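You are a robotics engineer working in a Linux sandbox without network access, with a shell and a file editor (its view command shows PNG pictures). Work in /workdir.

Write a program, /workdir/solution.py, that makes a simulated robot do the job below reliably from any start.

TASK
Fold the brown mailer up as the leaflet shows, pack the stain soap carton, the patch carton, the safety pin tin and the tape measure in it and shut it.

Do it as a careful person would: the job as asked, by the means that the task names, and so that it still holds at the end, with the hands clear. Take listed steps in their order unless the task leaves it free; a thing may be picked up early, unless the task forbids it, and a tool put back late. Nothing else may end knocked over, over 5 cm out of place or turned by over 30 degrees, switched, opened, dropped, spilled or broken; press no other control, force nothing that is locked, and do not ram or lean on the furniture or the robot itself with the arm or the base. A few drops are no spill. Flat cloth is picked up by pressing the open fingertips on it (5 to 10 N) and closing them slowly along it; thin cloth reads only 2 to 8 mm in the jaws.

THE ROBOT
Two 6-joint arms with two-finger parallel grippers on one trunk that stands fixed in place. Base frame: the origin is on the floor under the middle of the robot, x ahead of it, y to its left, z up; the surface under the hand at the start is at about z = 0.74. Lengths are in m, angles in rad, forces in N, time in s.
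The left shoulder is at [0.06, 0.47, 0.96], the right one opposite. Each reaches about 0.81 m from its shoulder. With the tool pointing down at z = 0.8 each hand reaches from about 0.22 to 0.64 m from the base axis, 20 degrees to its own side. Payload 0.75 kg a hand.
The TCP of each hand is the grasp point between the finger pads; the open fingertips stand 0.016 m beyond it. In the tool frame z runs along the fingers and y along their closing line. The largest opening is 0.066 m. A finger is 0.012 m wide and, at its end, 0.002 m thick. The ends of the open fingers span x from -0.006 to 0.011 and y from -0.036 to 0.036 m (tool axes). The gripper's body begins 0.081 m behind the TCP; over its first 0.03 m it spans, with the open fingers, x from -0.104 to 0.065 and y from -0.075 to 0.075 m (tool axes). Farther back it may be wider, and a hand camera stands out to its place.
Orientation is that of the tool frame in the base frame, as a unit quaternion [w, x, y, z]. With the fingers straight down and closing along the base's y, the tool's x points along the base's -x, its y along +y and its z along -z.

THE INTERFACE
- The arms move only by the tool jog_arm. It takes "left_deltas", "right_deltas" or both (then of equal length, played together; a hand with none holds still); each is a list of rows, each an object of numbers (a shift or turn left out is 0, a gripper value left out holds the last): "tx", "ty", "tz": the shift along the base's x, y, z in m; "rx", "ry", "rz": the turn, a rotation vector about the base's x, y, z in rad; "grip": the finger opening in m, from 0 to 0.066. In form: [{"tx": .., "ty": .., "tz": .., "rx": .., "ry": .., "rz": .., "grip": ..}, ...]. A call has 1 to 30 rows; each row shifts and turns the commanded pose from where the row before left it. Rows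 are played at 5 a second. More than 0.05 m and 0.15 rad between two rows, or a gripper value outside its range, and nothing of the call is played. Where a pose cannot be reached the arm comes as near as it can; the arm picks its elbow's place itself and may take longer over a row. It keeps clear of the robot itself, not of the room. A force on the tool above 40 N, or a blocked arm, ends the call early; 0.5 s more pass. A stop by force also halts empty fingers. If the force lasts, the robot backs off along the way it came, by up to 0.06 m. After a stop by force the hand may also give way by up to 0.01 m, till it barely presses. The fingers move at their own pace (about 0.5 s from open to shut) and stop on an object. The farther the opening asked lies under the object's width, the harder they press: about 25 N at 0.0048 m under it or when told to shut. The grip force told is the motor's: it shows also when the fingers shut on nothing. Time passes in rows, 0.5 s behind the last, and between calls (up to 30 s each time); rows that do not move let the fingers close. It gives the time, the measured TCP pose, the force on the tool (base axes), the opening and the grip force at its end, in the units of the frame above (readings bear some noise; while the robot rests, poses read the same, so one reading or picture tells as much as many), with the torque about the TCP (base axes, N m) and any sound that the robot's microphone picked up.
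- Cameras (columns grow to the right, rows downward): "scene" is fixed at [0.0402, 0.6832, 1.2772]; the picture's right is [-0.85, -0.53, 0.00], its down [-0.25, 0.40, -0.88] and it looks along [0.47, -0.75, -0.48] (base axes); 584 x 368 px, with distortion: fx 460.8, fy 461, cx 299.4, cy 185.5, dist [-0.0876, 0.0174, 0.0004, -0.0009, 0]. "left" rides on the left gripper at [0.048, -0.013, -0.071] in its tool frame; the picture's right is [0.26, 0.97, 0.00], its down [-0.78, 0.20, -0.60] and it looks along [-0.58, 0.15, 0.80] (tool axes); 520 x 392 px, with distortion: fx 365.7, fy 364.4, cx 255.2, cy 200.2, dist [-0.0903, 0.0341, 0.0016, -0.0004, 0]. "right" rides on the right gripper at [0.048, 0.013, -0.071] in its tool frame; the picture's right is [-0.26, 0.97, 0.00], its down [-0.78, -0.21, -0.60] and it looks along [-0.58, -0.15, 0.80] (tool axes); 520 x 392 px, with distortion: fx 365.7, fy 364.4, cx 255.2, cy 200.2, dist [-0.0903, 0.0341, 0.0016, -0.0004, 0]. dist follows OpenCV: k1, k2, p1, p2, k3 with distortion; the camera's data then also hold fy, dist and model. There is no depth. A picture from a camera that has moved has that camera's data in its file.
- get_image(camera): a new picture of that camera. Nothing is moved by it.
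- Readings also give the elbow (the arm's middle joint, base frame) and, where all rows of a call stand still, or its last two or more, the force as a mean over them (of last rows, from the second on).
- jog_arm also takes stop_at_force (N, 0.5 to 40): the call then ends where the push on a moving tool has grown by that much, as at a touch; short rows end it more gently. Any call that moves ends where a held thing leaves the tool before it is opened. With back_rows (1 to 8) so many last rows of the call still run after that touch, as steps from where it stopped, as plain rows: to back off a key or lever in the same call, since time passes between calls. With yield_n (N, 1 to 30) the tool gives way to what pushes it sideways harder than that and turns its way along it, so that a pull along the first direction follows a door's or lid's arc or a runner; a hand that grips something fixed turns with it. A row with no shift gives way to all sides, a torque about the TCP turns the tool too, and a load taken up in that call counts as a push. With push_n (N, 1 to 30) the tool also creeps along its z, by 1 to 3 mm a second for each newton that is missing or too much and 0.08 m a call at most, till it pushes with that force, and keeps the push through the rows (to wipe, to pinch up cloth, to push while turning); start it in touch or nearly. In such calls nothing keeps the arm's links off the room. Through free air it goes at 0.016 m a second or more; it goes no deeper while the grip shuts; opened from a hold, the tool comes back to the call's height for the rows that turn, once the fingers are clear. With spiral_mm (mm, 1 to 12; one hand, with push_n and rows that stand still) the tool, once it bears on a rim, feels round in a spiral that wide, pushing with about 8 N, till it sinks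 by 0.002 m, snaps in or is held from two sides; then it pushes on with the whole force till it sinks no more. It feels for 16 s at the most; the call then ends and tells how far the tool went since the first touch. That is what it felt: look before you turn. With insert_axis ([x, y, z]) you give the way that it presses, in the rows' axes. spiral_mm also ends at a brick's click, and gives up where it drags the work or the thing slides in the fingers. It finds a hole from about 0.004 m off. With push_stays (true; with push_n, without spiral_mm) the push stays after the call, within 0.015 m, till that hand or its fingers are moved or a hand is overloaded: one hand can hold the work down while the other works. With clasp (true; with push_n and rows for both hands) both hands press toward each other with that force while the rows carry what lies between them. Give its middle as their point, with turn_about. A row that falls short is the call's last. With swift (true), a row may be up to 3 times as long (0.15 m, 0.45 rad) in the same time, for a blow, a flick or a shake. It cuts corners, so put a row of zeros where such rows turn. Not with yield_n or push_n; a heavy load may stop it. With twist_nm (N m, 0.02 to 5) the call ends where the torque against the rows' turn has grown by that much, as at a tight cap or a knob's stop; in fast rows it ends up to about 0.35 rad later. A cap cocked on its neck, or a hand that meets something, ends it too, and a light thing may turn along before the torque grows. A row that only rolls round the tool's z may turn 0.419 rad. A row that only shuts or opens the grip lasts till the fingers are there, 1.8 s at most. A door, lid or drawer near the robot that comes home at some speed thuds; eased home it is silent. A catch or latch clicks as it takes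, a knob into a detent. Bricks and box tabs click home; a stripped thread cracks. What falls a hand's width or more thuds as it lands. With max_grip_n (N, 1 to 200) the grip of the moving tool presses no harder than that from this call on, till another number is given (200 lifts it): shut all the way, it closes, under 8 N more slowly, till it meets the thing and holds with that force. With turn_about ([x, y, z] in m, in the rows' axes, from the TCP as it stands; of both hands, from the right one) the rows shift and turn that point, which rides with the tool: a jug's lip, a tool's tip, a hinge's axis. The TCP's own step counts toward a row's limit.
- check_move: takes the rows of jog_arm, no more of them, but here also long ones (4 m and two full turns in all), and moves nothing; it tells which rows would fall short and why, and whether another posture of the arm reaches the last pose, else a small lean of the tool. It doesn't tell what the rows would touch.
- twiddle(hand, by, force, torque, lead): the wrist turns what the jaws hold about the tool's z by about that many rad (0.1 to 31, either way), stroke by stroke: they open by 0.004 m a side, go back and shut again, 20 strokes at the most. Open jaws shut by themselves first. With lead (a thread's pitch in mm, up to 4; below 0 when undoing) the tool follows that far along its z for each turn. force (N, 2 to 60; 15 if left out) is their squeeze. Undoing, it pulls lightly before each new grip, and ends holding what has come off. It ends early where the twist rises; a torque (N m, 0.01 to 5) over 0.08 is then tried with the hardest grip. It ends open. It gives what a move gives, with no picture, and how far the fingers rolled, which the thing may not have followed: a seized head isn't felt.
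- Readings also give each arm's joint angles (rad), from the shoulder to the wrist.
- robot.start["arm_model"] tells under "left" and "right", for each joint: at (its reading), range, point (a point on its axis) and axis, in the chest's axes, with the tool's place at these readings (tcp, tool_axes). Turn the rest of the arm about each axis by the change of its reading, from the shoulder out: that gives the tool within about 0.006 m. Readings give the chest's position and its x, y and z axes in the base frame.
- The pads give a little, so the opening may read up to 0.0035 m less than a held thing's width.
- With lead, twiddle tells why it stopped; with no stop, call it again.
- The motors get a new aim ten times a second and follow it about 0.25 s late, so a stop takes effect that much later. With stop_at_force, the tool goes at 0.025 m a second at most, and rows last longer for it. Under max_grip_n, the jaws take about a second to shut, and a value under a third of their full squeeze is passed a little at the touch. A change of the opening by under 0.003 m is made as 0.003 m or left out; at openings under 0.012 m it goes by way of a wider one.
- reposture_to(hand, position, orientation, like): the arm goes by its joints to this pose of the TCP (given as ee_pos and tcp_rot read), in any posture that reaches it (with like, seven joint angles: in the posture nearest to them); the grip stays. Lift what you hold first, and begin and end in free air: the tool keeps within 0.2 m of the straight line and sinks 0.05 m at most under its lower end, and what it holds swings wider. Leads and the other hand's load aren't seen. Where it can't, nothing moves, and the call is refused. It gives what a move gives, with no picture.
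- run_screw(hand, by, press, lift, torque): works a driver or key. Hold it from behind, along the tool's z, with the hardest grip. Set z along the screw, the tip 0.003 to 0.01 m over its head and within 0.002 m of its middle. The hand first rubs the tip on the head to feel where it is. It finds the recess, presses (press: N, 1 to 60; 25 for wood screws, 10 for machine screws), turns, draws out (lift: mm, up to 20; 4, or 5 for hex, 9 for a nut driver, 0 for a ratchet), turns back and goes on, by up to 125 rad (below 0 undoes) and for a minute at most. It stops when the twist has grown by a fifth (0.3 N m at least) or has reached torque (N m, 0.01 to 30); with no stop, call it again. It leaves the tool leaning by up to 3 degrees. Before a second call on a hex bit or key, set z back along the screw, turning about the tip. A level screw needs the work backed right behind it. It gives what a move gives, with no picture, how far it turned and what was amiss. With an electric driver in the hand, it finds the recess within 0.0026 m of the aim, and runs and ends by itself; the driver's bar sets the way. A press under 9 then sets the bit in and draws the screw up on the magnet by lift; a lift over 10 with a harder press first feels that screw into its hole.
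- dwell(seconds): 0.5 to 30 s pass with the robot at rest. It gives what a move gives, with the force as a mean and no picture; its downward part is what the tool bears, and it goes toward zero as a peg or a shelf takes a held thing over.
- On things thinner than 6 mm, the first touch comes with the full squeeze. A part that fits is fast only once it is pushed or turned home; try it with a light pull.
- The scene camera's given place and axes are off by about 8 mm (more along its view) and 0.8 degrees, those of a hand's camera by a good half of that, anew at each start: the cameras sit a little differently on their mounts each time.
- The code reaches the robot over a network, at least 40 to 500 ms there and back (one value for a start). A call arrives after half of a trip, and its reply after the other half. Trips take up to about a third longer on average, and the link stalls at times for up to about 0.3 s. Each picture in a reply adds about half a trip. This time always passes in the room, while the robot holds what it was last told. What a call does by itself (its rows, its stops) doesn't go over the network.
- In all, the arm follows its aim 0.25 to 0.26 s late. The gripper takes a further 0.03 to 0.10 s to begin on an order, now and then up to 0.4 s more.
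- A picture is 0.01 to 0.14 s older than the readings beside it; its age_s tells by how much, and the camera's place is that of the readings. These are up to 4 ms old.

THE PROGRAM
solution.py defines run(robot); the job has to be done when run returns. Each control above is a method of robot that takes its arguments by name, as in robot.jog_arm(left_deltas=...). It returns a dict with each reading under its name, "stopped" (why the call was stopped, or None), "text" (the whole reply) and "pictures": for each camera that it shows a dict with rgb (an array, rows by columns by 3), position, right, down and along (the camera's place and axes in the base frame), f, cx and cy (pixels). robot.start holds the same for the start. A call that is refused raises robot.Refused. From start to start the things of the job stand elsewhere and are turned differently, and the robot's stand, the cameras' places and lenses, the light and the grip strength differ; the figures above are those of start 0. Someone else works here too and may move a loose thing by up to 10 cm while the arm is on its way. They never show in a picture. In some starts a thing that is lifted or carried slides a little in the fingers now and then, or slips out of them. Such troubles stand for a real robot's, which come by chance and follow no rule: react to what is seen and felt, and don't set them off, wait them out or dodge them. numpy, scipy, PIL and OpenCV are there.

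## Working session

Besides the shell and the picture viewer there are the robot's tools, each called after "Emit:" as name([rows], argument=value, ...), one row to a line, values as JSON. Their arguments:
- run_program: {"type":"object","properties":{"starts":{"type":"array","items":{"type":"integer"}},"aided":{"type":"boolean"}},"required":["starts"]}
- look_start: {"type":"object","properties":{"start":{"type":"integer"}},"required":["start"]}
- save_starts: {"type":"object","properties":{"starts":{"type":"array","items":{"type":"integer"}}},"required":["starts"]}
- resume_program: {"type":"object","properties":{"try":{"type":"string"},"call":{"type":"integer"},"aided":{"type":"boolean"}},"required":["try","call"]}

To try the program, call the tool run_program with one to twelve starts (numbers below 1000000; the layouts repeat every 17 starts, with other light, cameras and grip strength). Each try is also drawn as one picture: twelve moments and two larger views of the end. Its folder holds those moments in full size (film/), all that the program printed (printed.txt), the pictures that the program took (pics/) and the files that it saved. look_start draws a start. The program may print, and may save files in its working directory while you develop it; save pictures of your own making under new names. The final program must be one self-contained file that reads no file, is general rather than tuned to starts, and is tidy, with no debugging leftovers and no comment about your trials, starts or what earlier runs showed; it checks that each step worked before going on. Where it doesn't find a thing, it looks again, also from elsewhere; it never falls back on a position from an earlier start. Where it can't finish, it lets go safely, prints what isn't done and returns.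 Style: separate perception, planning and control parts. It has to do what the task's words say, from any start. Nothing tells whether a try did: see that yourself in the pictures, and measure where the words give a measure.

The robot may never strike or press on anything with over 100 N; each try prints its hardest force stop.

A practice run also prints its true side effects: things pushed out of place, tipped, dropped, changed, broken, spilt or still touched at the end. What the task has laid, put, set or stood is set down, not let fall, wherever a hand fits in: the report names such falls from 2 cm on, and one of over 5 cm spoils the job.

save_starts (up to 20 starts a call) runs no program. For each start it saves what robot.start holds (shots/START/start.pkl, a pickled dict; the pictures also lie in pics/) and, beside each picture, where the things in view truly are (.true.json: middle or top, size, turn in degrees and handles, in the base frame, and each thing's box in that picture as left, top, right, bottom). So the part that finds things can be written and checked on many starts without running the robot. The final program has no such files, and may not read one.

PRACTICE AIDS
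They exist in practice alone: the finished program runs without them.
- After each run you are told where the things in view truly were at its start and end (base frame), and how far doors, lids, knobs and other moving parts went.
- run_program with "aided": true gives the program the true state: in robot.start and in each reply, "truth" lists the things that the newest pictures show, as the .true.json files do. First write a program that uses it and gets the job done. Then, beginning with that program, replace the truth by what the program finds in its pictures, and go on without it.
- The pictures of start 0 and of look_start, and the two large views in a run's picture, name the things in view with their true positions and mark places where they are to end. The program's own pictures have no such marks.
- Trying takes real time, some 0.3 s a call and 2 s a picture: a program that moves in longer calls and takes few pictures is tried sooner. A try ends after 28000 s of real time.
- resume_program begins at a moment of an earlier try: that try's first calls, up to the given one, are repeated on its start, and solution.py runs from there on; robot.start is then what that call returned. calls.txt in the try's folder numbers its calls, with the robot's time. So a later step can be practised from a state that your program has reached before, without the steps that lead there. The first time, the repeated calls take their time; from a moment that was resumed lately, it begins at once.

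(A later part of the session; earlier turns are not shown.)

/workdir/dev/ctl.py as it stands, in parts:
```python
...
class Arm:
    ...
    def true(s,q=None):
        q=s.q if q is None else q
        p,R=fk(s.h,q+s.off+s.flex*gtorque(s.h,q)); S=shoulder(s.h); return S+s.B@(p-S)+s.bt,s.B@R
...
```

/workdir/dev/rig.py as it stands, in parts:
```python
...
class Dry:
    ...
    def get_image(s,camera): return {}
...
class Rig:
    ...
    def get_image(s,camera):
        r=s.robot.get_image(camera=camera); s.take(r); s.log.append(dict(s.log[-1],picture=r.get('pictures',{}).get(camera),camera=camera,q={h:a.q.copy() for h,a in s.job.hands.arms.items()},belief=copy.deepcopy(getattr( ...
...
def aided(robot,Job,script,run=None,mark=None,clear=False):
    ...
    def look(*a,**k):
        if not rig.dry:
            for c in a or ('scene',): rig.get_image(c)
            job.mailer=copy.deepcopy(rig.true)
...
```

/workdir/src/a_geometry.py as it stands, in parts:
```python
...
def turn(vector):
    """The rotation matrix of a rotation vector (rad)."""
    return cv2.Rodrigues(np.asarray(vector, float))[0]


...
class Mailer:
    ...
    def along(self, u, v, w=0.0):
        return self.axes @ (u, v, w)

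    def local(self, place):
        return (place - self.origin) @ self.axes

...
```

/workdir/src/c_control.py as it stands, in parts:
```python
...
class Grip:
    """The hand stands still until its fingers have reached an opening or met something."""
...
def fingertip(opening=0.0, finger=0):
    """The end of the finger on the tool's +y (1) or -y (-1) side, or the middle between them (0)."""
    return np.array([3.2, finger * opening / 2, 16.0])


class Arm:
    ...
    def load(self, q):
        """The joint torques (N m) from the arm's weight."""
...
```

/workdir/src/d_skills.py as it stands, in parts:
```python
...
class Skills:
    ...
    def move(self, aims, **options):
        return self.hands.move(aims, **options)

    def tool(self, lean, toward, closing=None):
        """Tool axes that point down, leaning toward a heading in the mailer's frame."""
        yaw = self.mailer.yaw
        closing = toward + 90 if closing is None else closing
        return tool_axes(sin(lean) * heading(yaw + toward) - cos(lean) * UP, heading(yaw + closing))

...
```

Emit:
resume_program(try="runs/038_start0", call=81, aided=true)

```text
start 0: the program ran to its end; ended at 217 s after 13 calls; force stops 1, the hardest at 44 N; side effects: kit mailer right side is still touched; kit mailer right inner is still touched; kit mailer left front ear is still touched; kit mailer left back ear is still touched; picture: runs/039_start0/film.png
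truly, at the start (base frame, m): brown mailer middle [0.346, -0.151, 0.741], turned -104.0 degrees; stain soap carton middle [0.353, 0.232, 0.757], turned 0.0 degrees; brown mailer inside top [0.35, -0.152, 0.743], turned -104.0 degrees; patch carton middle [0.475, 0.148, 0.756], turned 0.0 degrees; safety pin tin middle [0.353, 0.148, 0.757], turned -90.0 degrees; tape measure middle [0.477, 0.232, 0.756], turned 0.0 degrees; brown mailer front wall middle [0.251, -0.127, 0.741], turned to 0.0 degrees (shut 90.0, open 0.0); brown mailer left outer wall middle [0.379, -0.02, 0.741], turned to 0.0 degrees (shut 90.0, open 0.0); brown mailer back wall middle [0.441, -0.174, 0.741], turned to -0.0 degrees (shut 90.0, open 0.0); brown mailer left front ear middle [0.283, -0.002, 0.741], turned to -0.0 degrees (shut 90.0, open 0.0); brown mailer left wall top middle [0.387, 0.014, 0.741], turned to 0.0 degrees (shut 90.0, open 0.0); brown mailer left back ear middle [0.471, -0.048, 0.741], turned to 0.0 degrees (shut 90.0, open 0.0); brown mailer left inner wall middle [0.395, 0.047, 0.741], turned to 0.0 degrees (shut 90.0, open 0.0); brown mailer right outer wall middle [0.314, -0.282, 0.741], turned to 0.0 degrees (shut 90.0, open 0.0); brown mailer right back ear middle [0.409, -0.3, 0.741], turned to 0.0 degrees (shut 90.0, open 0.0); brown mailer right wall top middle [0.305, -0.316, 0.741], turned to 0.0 degrees (shut 90.0, open 0.0)
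truly, at the end (base frame, m): brown mailer middle [0.382, -0.207, 0.742], turned -89.0 degrees; stain soap carton middle [0.353, 0.232, 0.757], turned 0.0 degrees; brown mailer inside top [0.386, -0.207, 0.743], turned -89.0 degrees; patch carton middle [0.475, 0.148, 0.756], turned 0.0 degrees; safety pin tin middle [0.353, 0.148, 0.757], turned -90.0 degrees; tape measure middle [0.477, 0.232, 0.756], turned 0.0 degrees; brown mailer right front ear middle [0.345, -0.307, 0.773], turned to 89.5 degrees (shut 90.0, open 0.0); brown mailer right inner wall middle [0.383, -0.294, 0.775], turned to 68.5 degrees (shut 90.0, open 0.0); brown mailer right outer wall middle [0.383, -0.311, 0.773], turned to 89.1 degrees (shut 90.0, open 0.0); brown mailer right wall top middle [0.383, -0.307, 0.804], turned to 94.0 degrees (shut 90.0, open 0.0); brown mailer left front ear middle [0.342, -0.099, 0.773], turned to 73.4 degrees (shut 90.0, open 0.0); brown mailer left back ear middle [0.421, -0.098, 0.774], turned to 73.3 degrees (shut 90.0, open 0.0); brown mailer left outer wall middle [0.381, -0.072, 0.742], turned to 0.6 degrees (shut 90.0, open 0.0); brown mailer right back ear middle [0.422, -0.307, 0.774], turned to 89.5 degrees (shut 90.0, open 0.0); brown mailer left wall top middle [0.381, -0.037, 0.742], turned to -0.1 degrees (shut 90.0, open 0.0); brown mailer front wall middle [0.314, -0.207, 0.773], turned to 86.7 degrees (shut 90.0, open 0.0)
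truly, parts that move: brown mailer front wall turns from 90 (shut) to 0 (open) degrees: 0 at the start, 0 to 87 on the way, 86.7 at the end; brown mailer left outer wall turns from 90 (shut) to 0 (open) degrees: 0 at the start, 0 to 0.8 on the way, 0.6 at the end; brown mailer back wall turns from 90 (shut) to 0 (open) degrees: -0 at the start, -0 to -0 on the way, -0 at the end; brown mailer left front ear turns from 90 (shut) to 0 (open) degrees: -0 at the start, -0 to 75.8 on the way, 73.4 at the end; brown mailer left wall top turns from 90 (shut) to 0 (open) degrees: 0 at the start, -0.1 to 0 on the way, -0.1 at the end; brown mailer left back ear turns from 90 (shut) to 0 (open) degrees: 0 at the start, 0 to 74.5 on the way, 73.3 at the end; brown mailer left inner wall turns from 90 (shut) to 0 (open) degrees: 0 at the start, 0 to 19.9 on the way, 19.9 at the end; brown mailer right outer wall turns from 90 (shut) to 0 (open) degrees: 0 at the start, 0 to 90.4 on the way, 89.1 at the end
82 script R -1,-185,72 e-0,-2,-1 F-1,1,-2 o40 |   
83 roll_side_ R -31,-236,3 e-0,-2,2 F1,-2,2 o0 g11 |   
84 roll_side_ R -31,-109,75 e-0,1,1 F-2,-1,2 o31 | rfe=89 rbe=89 ro=87 rt=6 ri=28  
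== upright: call 85 t=206 @381,-207,0.2 F=87 B=86 L=4 lfe=74 lbe=74 li=20 rfe=89 rbe=89 ro=87 rt=6 ri=28 rw=-2
86 roll_side_ R -32,-100,67 e-2,-1,1 F-3,-3,3 o35 | ro=90 rt=27 ri=44  
88 roll_side_ R -32,-96,54 e-1,-0,0 F-2,-1,3 o27 | rt=85 ri=39  
90 roll_side_ R -33,-92,23 e-1,1,1 F-2,0,3 o28 | ro=89 rt=98 ri=60  
== straddle: call 91 t=212 @381,-207,0.1 F=87 B=86 L=4 lfe=74 lbe=74 li=20 rfe=90 rbe=90 ro=89 rt=98 ri=60 rw=-2
92 roll_side_ R -32,-93,23 e0,7,7 F-5,1,14 o22 | rt=95 ri=67  
94 roll_side_ R -33,-93,23 e0,7,11 F-2,-0,2 o22 | rt=94 ri=68  stopped in row 3 (right hand): the force on the tool passed its limit at 44 N (the reading
Traceback (most recent call last):
  File "/workdir/dev/rig.py", line 90, in aided
    try: script(job,rig)
         ~~~~~~^^^^^^^^^
  File "solution.py", line 6, in script
    j.roll_side_wall('right'); rig.mark('right side')
    ~~~~~~~~~~~~~~~~^^^^^^^^^
  File "/workdir/src/e_steps.py", line 136, in roll_side_wall
    self.move({hand: [aim(8.3, 12, 0, 10, 0, push=-15 * UP)]}, pace=5)
    ~~~~~~~~~^^^^^^^^^^^^^^^^^^^^^^^^^^^^^^^^^^^^^^^^^^^^^^^^^^^^^^^^^
  File "/workdir/src/d_skills.py", line 14, in move
    return self.hands.move(aims, **options)
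           ~~~~~~~~~~~~~~~^^^^^^^^^^^^^^^^^
  File "/workdir/src/c_control.py", line 165, in move
    raise Trouble(reply["stopped"])
c_control.Trouble: stopped in row 3 (right hand): the force on the tool passed its limit at 44 N (the readings are from after the stop); the commanded pose is now the measured one
```

```bash
cd /workdir && cat > solution.py <<'E'
import sys; sys.path[:0]=['/workdir/src','/workdir/dev']
from rig import *
from e_steps import *
def script(j,rig):
    hand,s,u='right',-1,-32
    def aim(inward, w, lean, opening=0, grip=None, **how):
        axes = turn(j.mailer.along(0, -11 * DEG)) @ j.tool(lean, -s * 90, 90)
        return Aim(j.mailer.at(u, s * (OUTER_V - inward), w), axes, fingertip(opening, -s), opening if grip is None else grip, **how)
    def show():
        j.look(); m=rig.true; f=m.folds; print('     ',[round(f['right '+n],1) for n in('outer','top','inner')],'g',j.hands[hand].squeeze, 'tip',m.local(m.on('right inner',0,-234.2)))
    for op,w in((24,24),(20,26),(16,28),(12,29),(6,29)):
        j.move({hand:[aim(op-1.5,w,0,op)]}); show()
    j.move({hand:[aim(7,26,0,8,5,push=-8*UP)]}); show()
    j.move({hand:[aim(20,26,0,30),Grip(30)]}); show()
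    for c in ('right',): rig.get_image(c)
def run(robot): aided(robot,Job,script,39,'straddle')
E
python3 - <<'E'
import json
t=json.load(open('/workdir/shots/0/pics/000_right.true.json')) if False else None
import glob
f=glob.glob('/workdir/shots/0/**/*right*.true.json',recursive=True)[0]
d=json.load(open(f))
for x in (d if isinstance(d,list) else d.get('things',d)):
    if 'right inner' in str(x.get('name')) or x.get('name')=='brown mailer': print(x)
E
```

```text
{'name': 'brown mailer', 'centre': [0.346, -0.151, 0.741], 'size': [0.206, 0.133, 0.003], 'yaw': -104.0, 'tilt': 0, 'foot_top_z': [0.74, 0.743], 'box': [98, -6, 358, 117]}
```

Emit:
resume_program(try="runs/039_start0", call=91, aided=true)

```text
start 0: the program ran to its end; ended at 226 s after 15 calls; force stops 0; side effects: kit mailer left front ear is still touched; kit mailer left back ear is still touched; picture: runs/040_start0/film.png
truly, at the start (base frame, m): brown mailer middle [0.346, -0.151, 0.741], turned -104.0 degrees; stain soap carton middle [0.353, 0.232, 0.757], turned 0.0 degrees; brown mailer inside top [0.35, -0.152, 0.743], turned -104.0 degrees; patch carton middle [0.475, 0.148, 0.756], turned 0.0 degrees; safety pin tin middle [0.353, 0.148, 0.757], turned -90.0 degrees; tape measure middle [0.477, 0.232, 0.756], turned 0.0 degrees; brown mailer front wall middle [0.251, -0.127, 0.741], turned to 0.0 degrees (shut 90.0, open 0.0); brown mailer left outer wall middle [0.379, -0.02, 0.741], turned to 0.0 degrees (shut 90.0, open 0.0); brown mailer back wall middle [0.441, -0.174, 0.741], turned to -0.0 degrees (shut 90.0, open 0.0); brown mailer left front ear middle [0.283, -0.002, 0.741], turned to -0.0 degrees (shut 90.0, open 0.0); brown mailer left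 wall top middle [0.387, 0.014, 0.741], turned to 0.0 degrees (shut 90.0, open 0.0); brown mailer left back ear middle [0.471, -0.048, 0.741], turned to 0.0 degrees (shut 90.0, open 0.0); brown mailer left inner wall middle [0.395, 0.047, 0.741], turned to 0.0 degrees (shut 90.0, open 0.0); brown mailer right outer wall middle [0.314, -0.282, 0.741], turned to 0.0 degrees (shut 90.0, open 0.0); brown mailer right back ear middle [0.409, -0.3, 0.741], turned to 0.0 degrees (shut 90.0, open 0.0); brown mailer right wall top middle [0.305, -0.316, 0.741], turned to 0.0 degrees (shut 90.0, open 0.0)
truly, at the end (base frame, m): brown mailer middle [0.383, -0.211, 0.742], turned -89.0 degrees; stain soap carton middle [0.353, 0.232, 0.757], turned 0.0 degrees; brown mailer inside top [0.387, -0.211, 0.744], turned -89.0 degrees; patch carton middle [0.475, 0.148, 0.756], turned 0.0 degrees; safety pin tin middle [0.353, 0.148, 0.757], turned -90.0 degrees; tape measure middle [0.477, 0.232, 0.756], turned 0.0 degrees; brown mailer right front ear middle [0.347, -0.311, 0.773], turned to 89.6 degrees (shut 90.0, open 0.0); brown mailer right inner wall middle [0.384, -0.307, 0.776], turned to 100.5 degrees (shut 90.0, open 0.0); brown mailer right outer wall middle [0.385, -0.314, 0.774], turned to 89.7 degrees (shut 90.0, open 0.0); brown mailer right wall top middle [0.385, -0.311, 0.806], turned to 78.7 degrees (shut 90.0, open 0.0); brown mailer left front ear middle [0.342, -0.1, 0.772], turned to 68.5 degrees (shut 90.0, open 0.0); brown mailer left back ear middle [0.421, -0.099, 0.772], turned to 68.3 degrees (shut 90.0, open 0.0); brown mailer left outer wall middle [0.381, -0.076, 0.742], turned to 0.8 degrees (shut 90.0, open 0.0); brown mailer right back ear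 middle [0.422, -0.31, 0.774], turned to 89.6 degrees (shut 90.0, open 0.0); brown mailer left wall top middle [0.38, -0.041, 0.742], turned to -0.1 degrees (shut 90.0, open 0.0); brown mailer left lid wing middle [0.446, -0.094, 0.871], turned to -0.3 degrees (shut 90.0, open 0.0)
truly, parts that move: brown mailer front wall turns from 90 (shut) to 0 (open) degrees: 0 at the start, 0 to 87 on the way, 87 at the end; brown mailer left outer wall turns from 90 (shut) to 0 (open) degrees: 0 at the start, 0 to 2.2 on the way, 0.8 at the end; brown mailer back wall turns from 90 (shut) to 0 (open) degrees: -0 at the start, -0 to -0 on the way, -0 at the end; brown mailer left front ear turns from 90 (shut) to 0 (open) degrees: -0 at the start, -0 to 75.8 on the way, 68.5 at the end; brown mailer left wall top turns from 90 (shut) to 0 (open) degrees: 0 at the start, -0.1 to 0 on the way, -0.1 at the end; brown mailer left back ear turns from 90 (shut) to 0 (open) degrees: 0 at the start, 0 to 74.5 on the way, 68.3 at the end; brown mailer left inner wall turns from 90 (shut) to 0 (open) degrees: 0 at the start, 0 to 19.9 on the way, 19.9 at the end; brown mailer right outer wall turns from 90 (shut) to 0 (open) degrees: 0 at the start, 0 to 90.4 on the way, 89.7 at the end
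92 script R -32,-92,24 e-1,0,0 F-1,-1,-0 o24 g2 | ri=62  
      [89.1, 97.9, 62.4] g 2.2 tip [ -0.  -76.    6.5]
94 script R -33,-93,27 e-1,2,1 F3,2,-2 o22 g9 | tilt1 rt=92 ri=71  
      [89.0, 92.1, 71.1] g 9.2 tip [  0.  -78.9   6.2]
96 script R -33,-95,30 e0,2,2 F2,3,-2 o19 g14 | @382,-207,0.6 tilt2 rt=85 ri=82  
      [89.0, 84.3, 82.2] g 13.8 tip [ -0.  -82.3   6.1]
98 script R -34,-96,31 e-1,2,2 F2,3,-1 o16 | tilt2 rt=79 ri=90  
      [89.1, 79.1, 90.0] g 22.5 tip [  0.  -85.1   6.1]
100 script R -34,-96,31 e0,4,2 F2,4,-2 o15 g19 | @384,-208,1.4 tilt2 lfe=72 rt=75 ri=96  
      [89.2, 74.7, 96.9] g 18.7 tip [  0.  -87.9   6.1]
102 script R -33,-97,25 e-3,1,-1 F-2,0,3 o13 g16 | @383,-210,0.9 F=89 B=88 lfe=69 lbe=69 lo=1 rt=72 ri=101  
      [89.4, 72.2, 101.4] g 15.5 tip [  0.  -90.1   6. ]
104 script R -31,-98,26 e1,-1,0 F4,1,-2 o30 | rt=78  
      [89.7, 78.5, 100.7] g 0.1 tip [ -0.  -95.8   4.8]
```

```bash
cd /workdir && python3 - <<'E'
import sys; sys.path[:0]=['dev']
from view import *
L=load(40)
for i in (100,102,104): print(i,[l for l in L[i]['text'].split('\n') if not l.startswith(('left_','right_','chest'))])
a=L[-1]['picture']['rgb']; b=L[-2]['picture']['rgb']
cv2.imwrite('/tmp/m.png',np.hstack([cv2.resize(a,(780,588)),cv2.resize(b[:,150:520],(591,588))])[...,::-1])
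E
```

```text
100 ['time: 221.8', "right joints allow a turn about the tool's z of: [2.269, -3.84]"]
102 ['time: 223.5', "right joints allow a turn about the tool's z of: [2.269, -3.84]"]
104 ['time: 225.4', "right joints allow a turn about the tool's z of: [2.269, -3.84]"]
```

View /tmp/m.png

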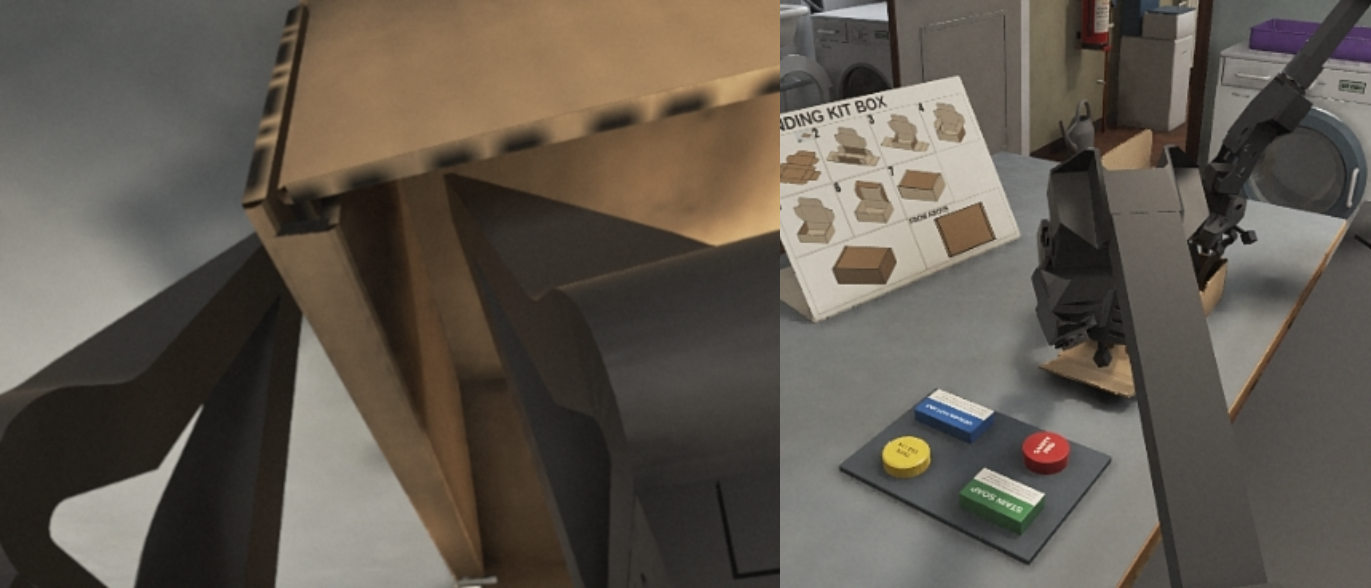

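```bash
cd /workdir && cat > solution.py <<'E'
import sys; sys.path[:0]=['/workdir/src','/workdir/dev']
from rig import *
from e_steps import *
def script(j,rig):
    hand,s,u='right',-1,-32
    def aim(inward, w, lean, opening=0, grip=None, **how):
        axes = turn(j.mailer.along(0, -11 * DEG)) @ j.tool(lean, -s * 90, 90)
        return Aim(j.mailer.at(u, s * (OUTER_V - inward), w), axes, fingertip(opening, -s), opening if grip is None else grip, **how)
    def show(t=''):
        j.look(); m=rig.true; f=m.folds; print('     ',[round(f['right '+n],1) for n in('outer','top','inner')],'g',j.hands[hand].squeeze, 'tip',m.local(m.on('right inner',0,-234.2)),[l for l in t.split('\n') if not l.startswith(('left','right','chest','time'))])
    show(j.move({hand:[aim(31,11,0,33)]},pace=8))
    show(j.move({hand:[aim(op-1.5,w,0,op,push=1*UP) for op,w in((28,11),(23,12),(18,13),(13,13))]+[aim(8.3,13,0,10,0),Grip(0)]}))
    show(j.move({hand:[aim(8.3,12,0,10,0,push=-12*UP)]}))
    show(j.move({hand:[aim(20,14,0,30),Grip(30)]}))
    j.move({hand:[aim(20,85,0,30),aim(3.4,85,0,0),aim(3.4,72,0,0)]},free=[hand])
    show(j.move({hand:[aim(3.4,67,0,0),aim(3.4,66,0,0,push=-8*UP)]}))
    show(j.move({hand:[aim(3.4,66,0,0,push=-20*UP)]}))
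    show(j.move({hand:[aim(3.4,90,0,0)]},pace=12))
def run(robot): aided(robot,Job,script,39,'straddle')
E
```

```text
(no output)
```

Emit:
resume_program(try="runs/039_start0", call=91, aided=true)

```text
start 0: the program ran to its end; ended at 228 s after 15 calls; force stops 0; side effects: kit mailer left front ear is still touched; kit mailer flap is still touched; kit mailer left back ear is still touched; picture: runs/041_start0/film.png
truly, at the start (base frame, m): brown mailer middle [0.346, -0.151, 0.741], turned -104.0 degrees; stain soap carton middle [0.353, 0.232, 0.757], turned 0.0 degrees; brown mailer inside top [0.35, -0.152, 0.743], turned -104.0 degrees; patch carton middle [0.475, 0.148, 0.756], turned 0.0 degrees; safety pin tin middle [0.353, 0.148, 0.757], turned -90.0 degrees; tape measure middle [0.477, 0.232, 0.756], turned 0.0 degrees; brown mailer front wall middle [0.251, -0.127, 0.741], turned to 0.0 degrees (shut 90.0, open 0.0); brown mailer left outer wall middle [0.379, -0.02, 0.741], turned to 0.0 degrees (shut 90.0, open 0.0); brown mailer back wall middle [0.441, -0.174, 0.741], turned to -0.0 degrees (shut 90.0, open 0.0); brown mailer left front ear middle [0.283, -0.002, 0.741], turned to -0.0 degrees (shut 90.0, open 0.0); brown mailer left wall top middle [0.387, 0.014, 0.741], turned to 0.0 degrees (shut 90.0, open 0.0); brown mailer left back ear middle [0.471, -0.048, 0.741], turned to 0.0 degrees (shut 90.0, open 0.0); brown mailer left inner wall middle [0.395, 0.047, 0.741], turned to 0.0 degrees (shut 90.0, open 0.0); brown mailer right outer wall middle [0.314, -0.282, 0.741], turned to 0.0 degrees (shut 90.0, open 0.0); brown mailer right back ear middle [0.409, -0.3, 0.741], turned to 0.0 degrees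 (shut 90.0, open 0.0); brown mailer right wall top middle [0.305, -0.316, 0.741], turned to 0.0 degrees (shut 90.0, open 0.0)
truly, at the end (base frame, m): brown mailer middle [0.38, -0.209, 0.742], turned -91.0 degrees; stain soap carton middle [0.353, 0.232, 0.757], turned 0.0 degrees; brown mailer inside top [0.384, -0.209, 0.743], turned -91.0 degrees; patch carton middle [0.475, 0.148, 0.756], turned 0.0 degrees; safety pin tin middle [0.353, 0.148, 0.757], turned -90.0 degrees; tape measure middle [0.477, 0.232, 0.756], turned 0.0 degrees; brown mailer left back ear middle [0.421, -0.099, 0.773], turned to 69.5 degrees (shut 90.0, open 0.0); brown mailer left front ear middle [0.343, -0.098, 0.772], turned to 70.7 degrees (shut 90.0, open 0.0); brown mailer right wall top middle [0.378, -0.309, 0.805], turned to 80.8 degrees (shut 90.0, open 0.0); brown mailer left outer wall middle [0.382, -0.074, 0.742], turned to 0.7 degrees (shut 90.0, open 0.0); brown mailer right inner wall middle [0.378, -0.305, 0.775], turned to 98.5 degrees (shut 90.0, open 0.0); brown mailer right outer wall middle [0.378, -0.312, 0.774], turned to 89.6 degrees (shut 90.0, open 0.0); brown mailer left wall top middle [0.383, -0.039, 0.742], turned to -0.1 degrees (shut 90.0, open 0.0); brown mailer right back ear middle [0.416, -0.31, 0.773], turned to 89.6 degrees (shut 90.0, open 0.0); brown mailer right lid wing middle [0.445, -0.325, 0.871], turned to -1.4 degrees (shut 90.0, open 0.0); brown mailer left inner wall middle [0.383, -0.007, 0.753], turned to 19.9 degrees (shut 90.0, open 0.0)
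truly, parts that move: brown mailer front wall turns from 90 (shut) to 0 (open) degrees: 0 at the start, 0 to 87.4 on the way, 87.4 at the end; brown mailer left outer wall turns from 90 (shut) to 0 (open) degrees: 0 at the start, 0 to 0.8 on the way, 0.7 at the end; brown mailer back wall turns from 90 (shut) to 0 (open) degrees: -0 at the start, -0 to -0 on the way, -0 at the end; brown mailer left front ear turns from 90 (shut) to 0 (open) degrees: -0 at the start, -0 to 74.2 on the way, 70.7 at the end; brown mailer left wall top turns from 90 (shut) to 0 (open) degrees: 0 at the start, -0.1 to 0 on the way, -0.1 at the end; brown mailer left back ear turns from 90 (shut) to 0 (open) degrees: 0 at the start, 0 to 73.9 on the way, 69.5 at the end; brown mailer left inner wall turns from 90 (shut) to 0 (open) degrees: 0 at the start, 0 to 19.9 on the way, 19.9 at the end; brown mailer right outer wall turns from 90 (shut) to 0 (open) degrees: 0 at the start, 0 to 89.9 on the way, 89.6 at the end
92 script R -32,-88,13 e-0,1,2 F-2,-3,4 o33 | ri=58  
      [89.0, 97.8, 58.4] g 0.8 tip [ -0.  -72.    8.2] []
94 script R -32,-99,15 e1,1,2 F3,2,-3 o9 | ro=90 rt=71 ri=110  
      [89.9, 70.6, 109.5] g 23.5 tip [  0.  -97.    5.7] []
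96 script R -32,-99,14 e-1,1,2 F-2,1,14 o8 |   
      [89.9, 71.4, 108.7] g 23.1 tip [  0.  -97.    5.6] []
98 script R -34,-99,14 e-2,-1,0 F-1,-1,-2 o30 | rt=76 ri=103  
      [89.7, 76.6, 102.6] g 0.1 tip [  0.  -95.9   5. ] []
100 script R -30,-99,73 e2,1,1 F1,0,1 o0 g18 |   
101 script R -30,-99,67 e2,1,1 F1,2,11 o0 g18 | rt=81 ri=99  heard: click, click 
      [89.6, 80.6, 98.7] g 17.7 tip [  0.  -95.9   4.6] ['heard: click, click']
103 script R -30,-99,67 e2,1,1 F4,2,18 o0 g18 |   
      [89.6, 80.7, 98.6] g 17.9 tip [  0.  -95.9   4.6] []
105 script R -29,-98,90 e-1,-0,-0 F-0,1,-3 o0 g18 | @380,-209,-0.9 F=89 B=88 lfe=71 lbe=70  
      [89.6, 80.8, 98.5] g 17.9 tip [  0.  -95.9   4.5] []
```

```bash
cd /workdir && python3 dev/view.py 41 101,105 "((-90,5),)" 0.9; python3 -c "
import cv2,glob,numpy as np
f=sorted(glob.glob('runs/041_start0/film/*'))[-1]; a=cv2.imread(f); print(a.shape); b=cv2.imread('/tmp/m.png')[:,:800]
a=cv2.resize(a,(a.shape[1]*340//a.shape[0],340)); cv2.imwrite('/tmp/m.png',np.hstack([a,b]))"
```

```text
101 l.fing-1~lfe:-2 l.fing+1~lbe:-1 r.fing-1~rfe:3 r.fing+1~rfe:3 r.fing-1~ro:1 r.fing+1~ro:3 r.fing-1~rt:-0 r.fing+1~rt:-1 r.fing-1~ri:1 r.fing+1~ri:-1
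105 l.fing-1~lfe:-2 l.fing+1~lbe:-1 r.d405~T:5
(400, 640, 3)
```

View /tmp/m.png

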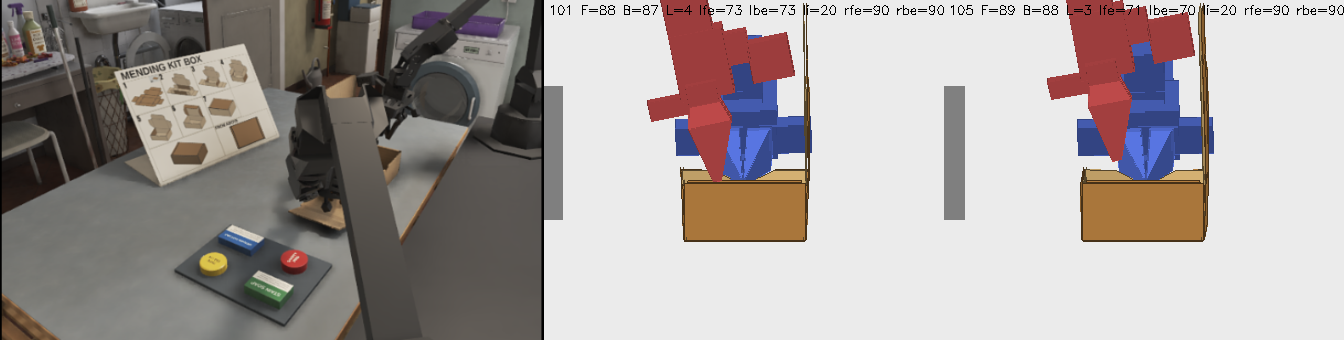

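```bash
cd /workdir && ls && wc -l src/*.py dev/*.py && cat solution.py
```

```text
dev
pics
runs
shots
solution.py
src
start0
  178 src/a_geometry.py
  168 src/c_control.py
  108 src/d_skills.py
  139 src/e_steps.py
   18 dev/beam.py
   66 dev/blank.py
   19 dev/bundle.py
   31 dev/calfit.py
   24 dev/calfit2.py
   37 dev/calfit3.py
   92 dev/ctl.py
    7 dev/dry.py
    9 dev/ex.py
   42 dev/fing.py
   35 dev/geo.py
   17 dev/give.py
   25 dev/grip.py
   18 dev/ident.py
   15 dev/ident2.py
   23 dev/kin.py
  119 dev/lib.py
   14 dev/mont.py
   21 dev/proj0.py
   16 dev/rect.py
   24 dev/rect2.py
   92 dev/rig.py
   19 dev/tips.py
  108 dev/view.py
 1484 total
import sys; sys.path[:0]=['/workdir/src','/workdir/dev']
from rig import *
from e_steps import *
def script(j,rig):
    hand,s,u='right',-1,-32
    def aim(inward, w, lean, opening=0, grip=None, **how):
        axes = turn(j.mailer.along(0, -11 * DEG)) @ j.tool(lean, -s * 90, 90)
        return Aim(j.mailer.at(u, s * (OUTER_V - inward), w), axes, fingertip(opening, -s), opening if grip is None else grip, **how)
    def show(t=''):
        j.look(); m=rig.true; f=m.folds; print('     ',[round(f['right '+n],1) for n in('outer','top','inner')],'g',j.hands[hand].squeeze, 'tip',m.local(m.on('right inner',0,-234.2)),[l for l in t.split('\n') if not l.startswith(('left','right','chest','time'))])
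    show(j.move({hand:[aim(31,11,0,33)]},pace=8))
    show(j.move({hand:[aim(op-1.5,w,0,op,push=1*UP) for op,w in((28,11),(23,12),(18,13),(13,13))]+[aim(8.3,13,0,10,0),Grip(0)]}))
    show(j.move({hand:[aim(8.3,12,0,10,0,push=-12*UP)]}))
    show(j.move({hand:[aim(20,14,0,30),Grip(30)]}))
    j.move({hand:[aim(20,85,0,30),aim(3.4,85,0,0),aim(3.4,72,0,0)]},free=[hand])
    show(j.move({hand:[aim(3.4,67,0,0),aim(3.4,66,0,0,push=-8*UP)]}))
    show(j.move({hand:[aim(3.4,66,0,0,push=-20*UP)]}))
    show(j.move({hand:[aim(3.4,90,0,0)]},pace=12))
def run(robot): aided(robot,Job,script,39,'straddle')
```

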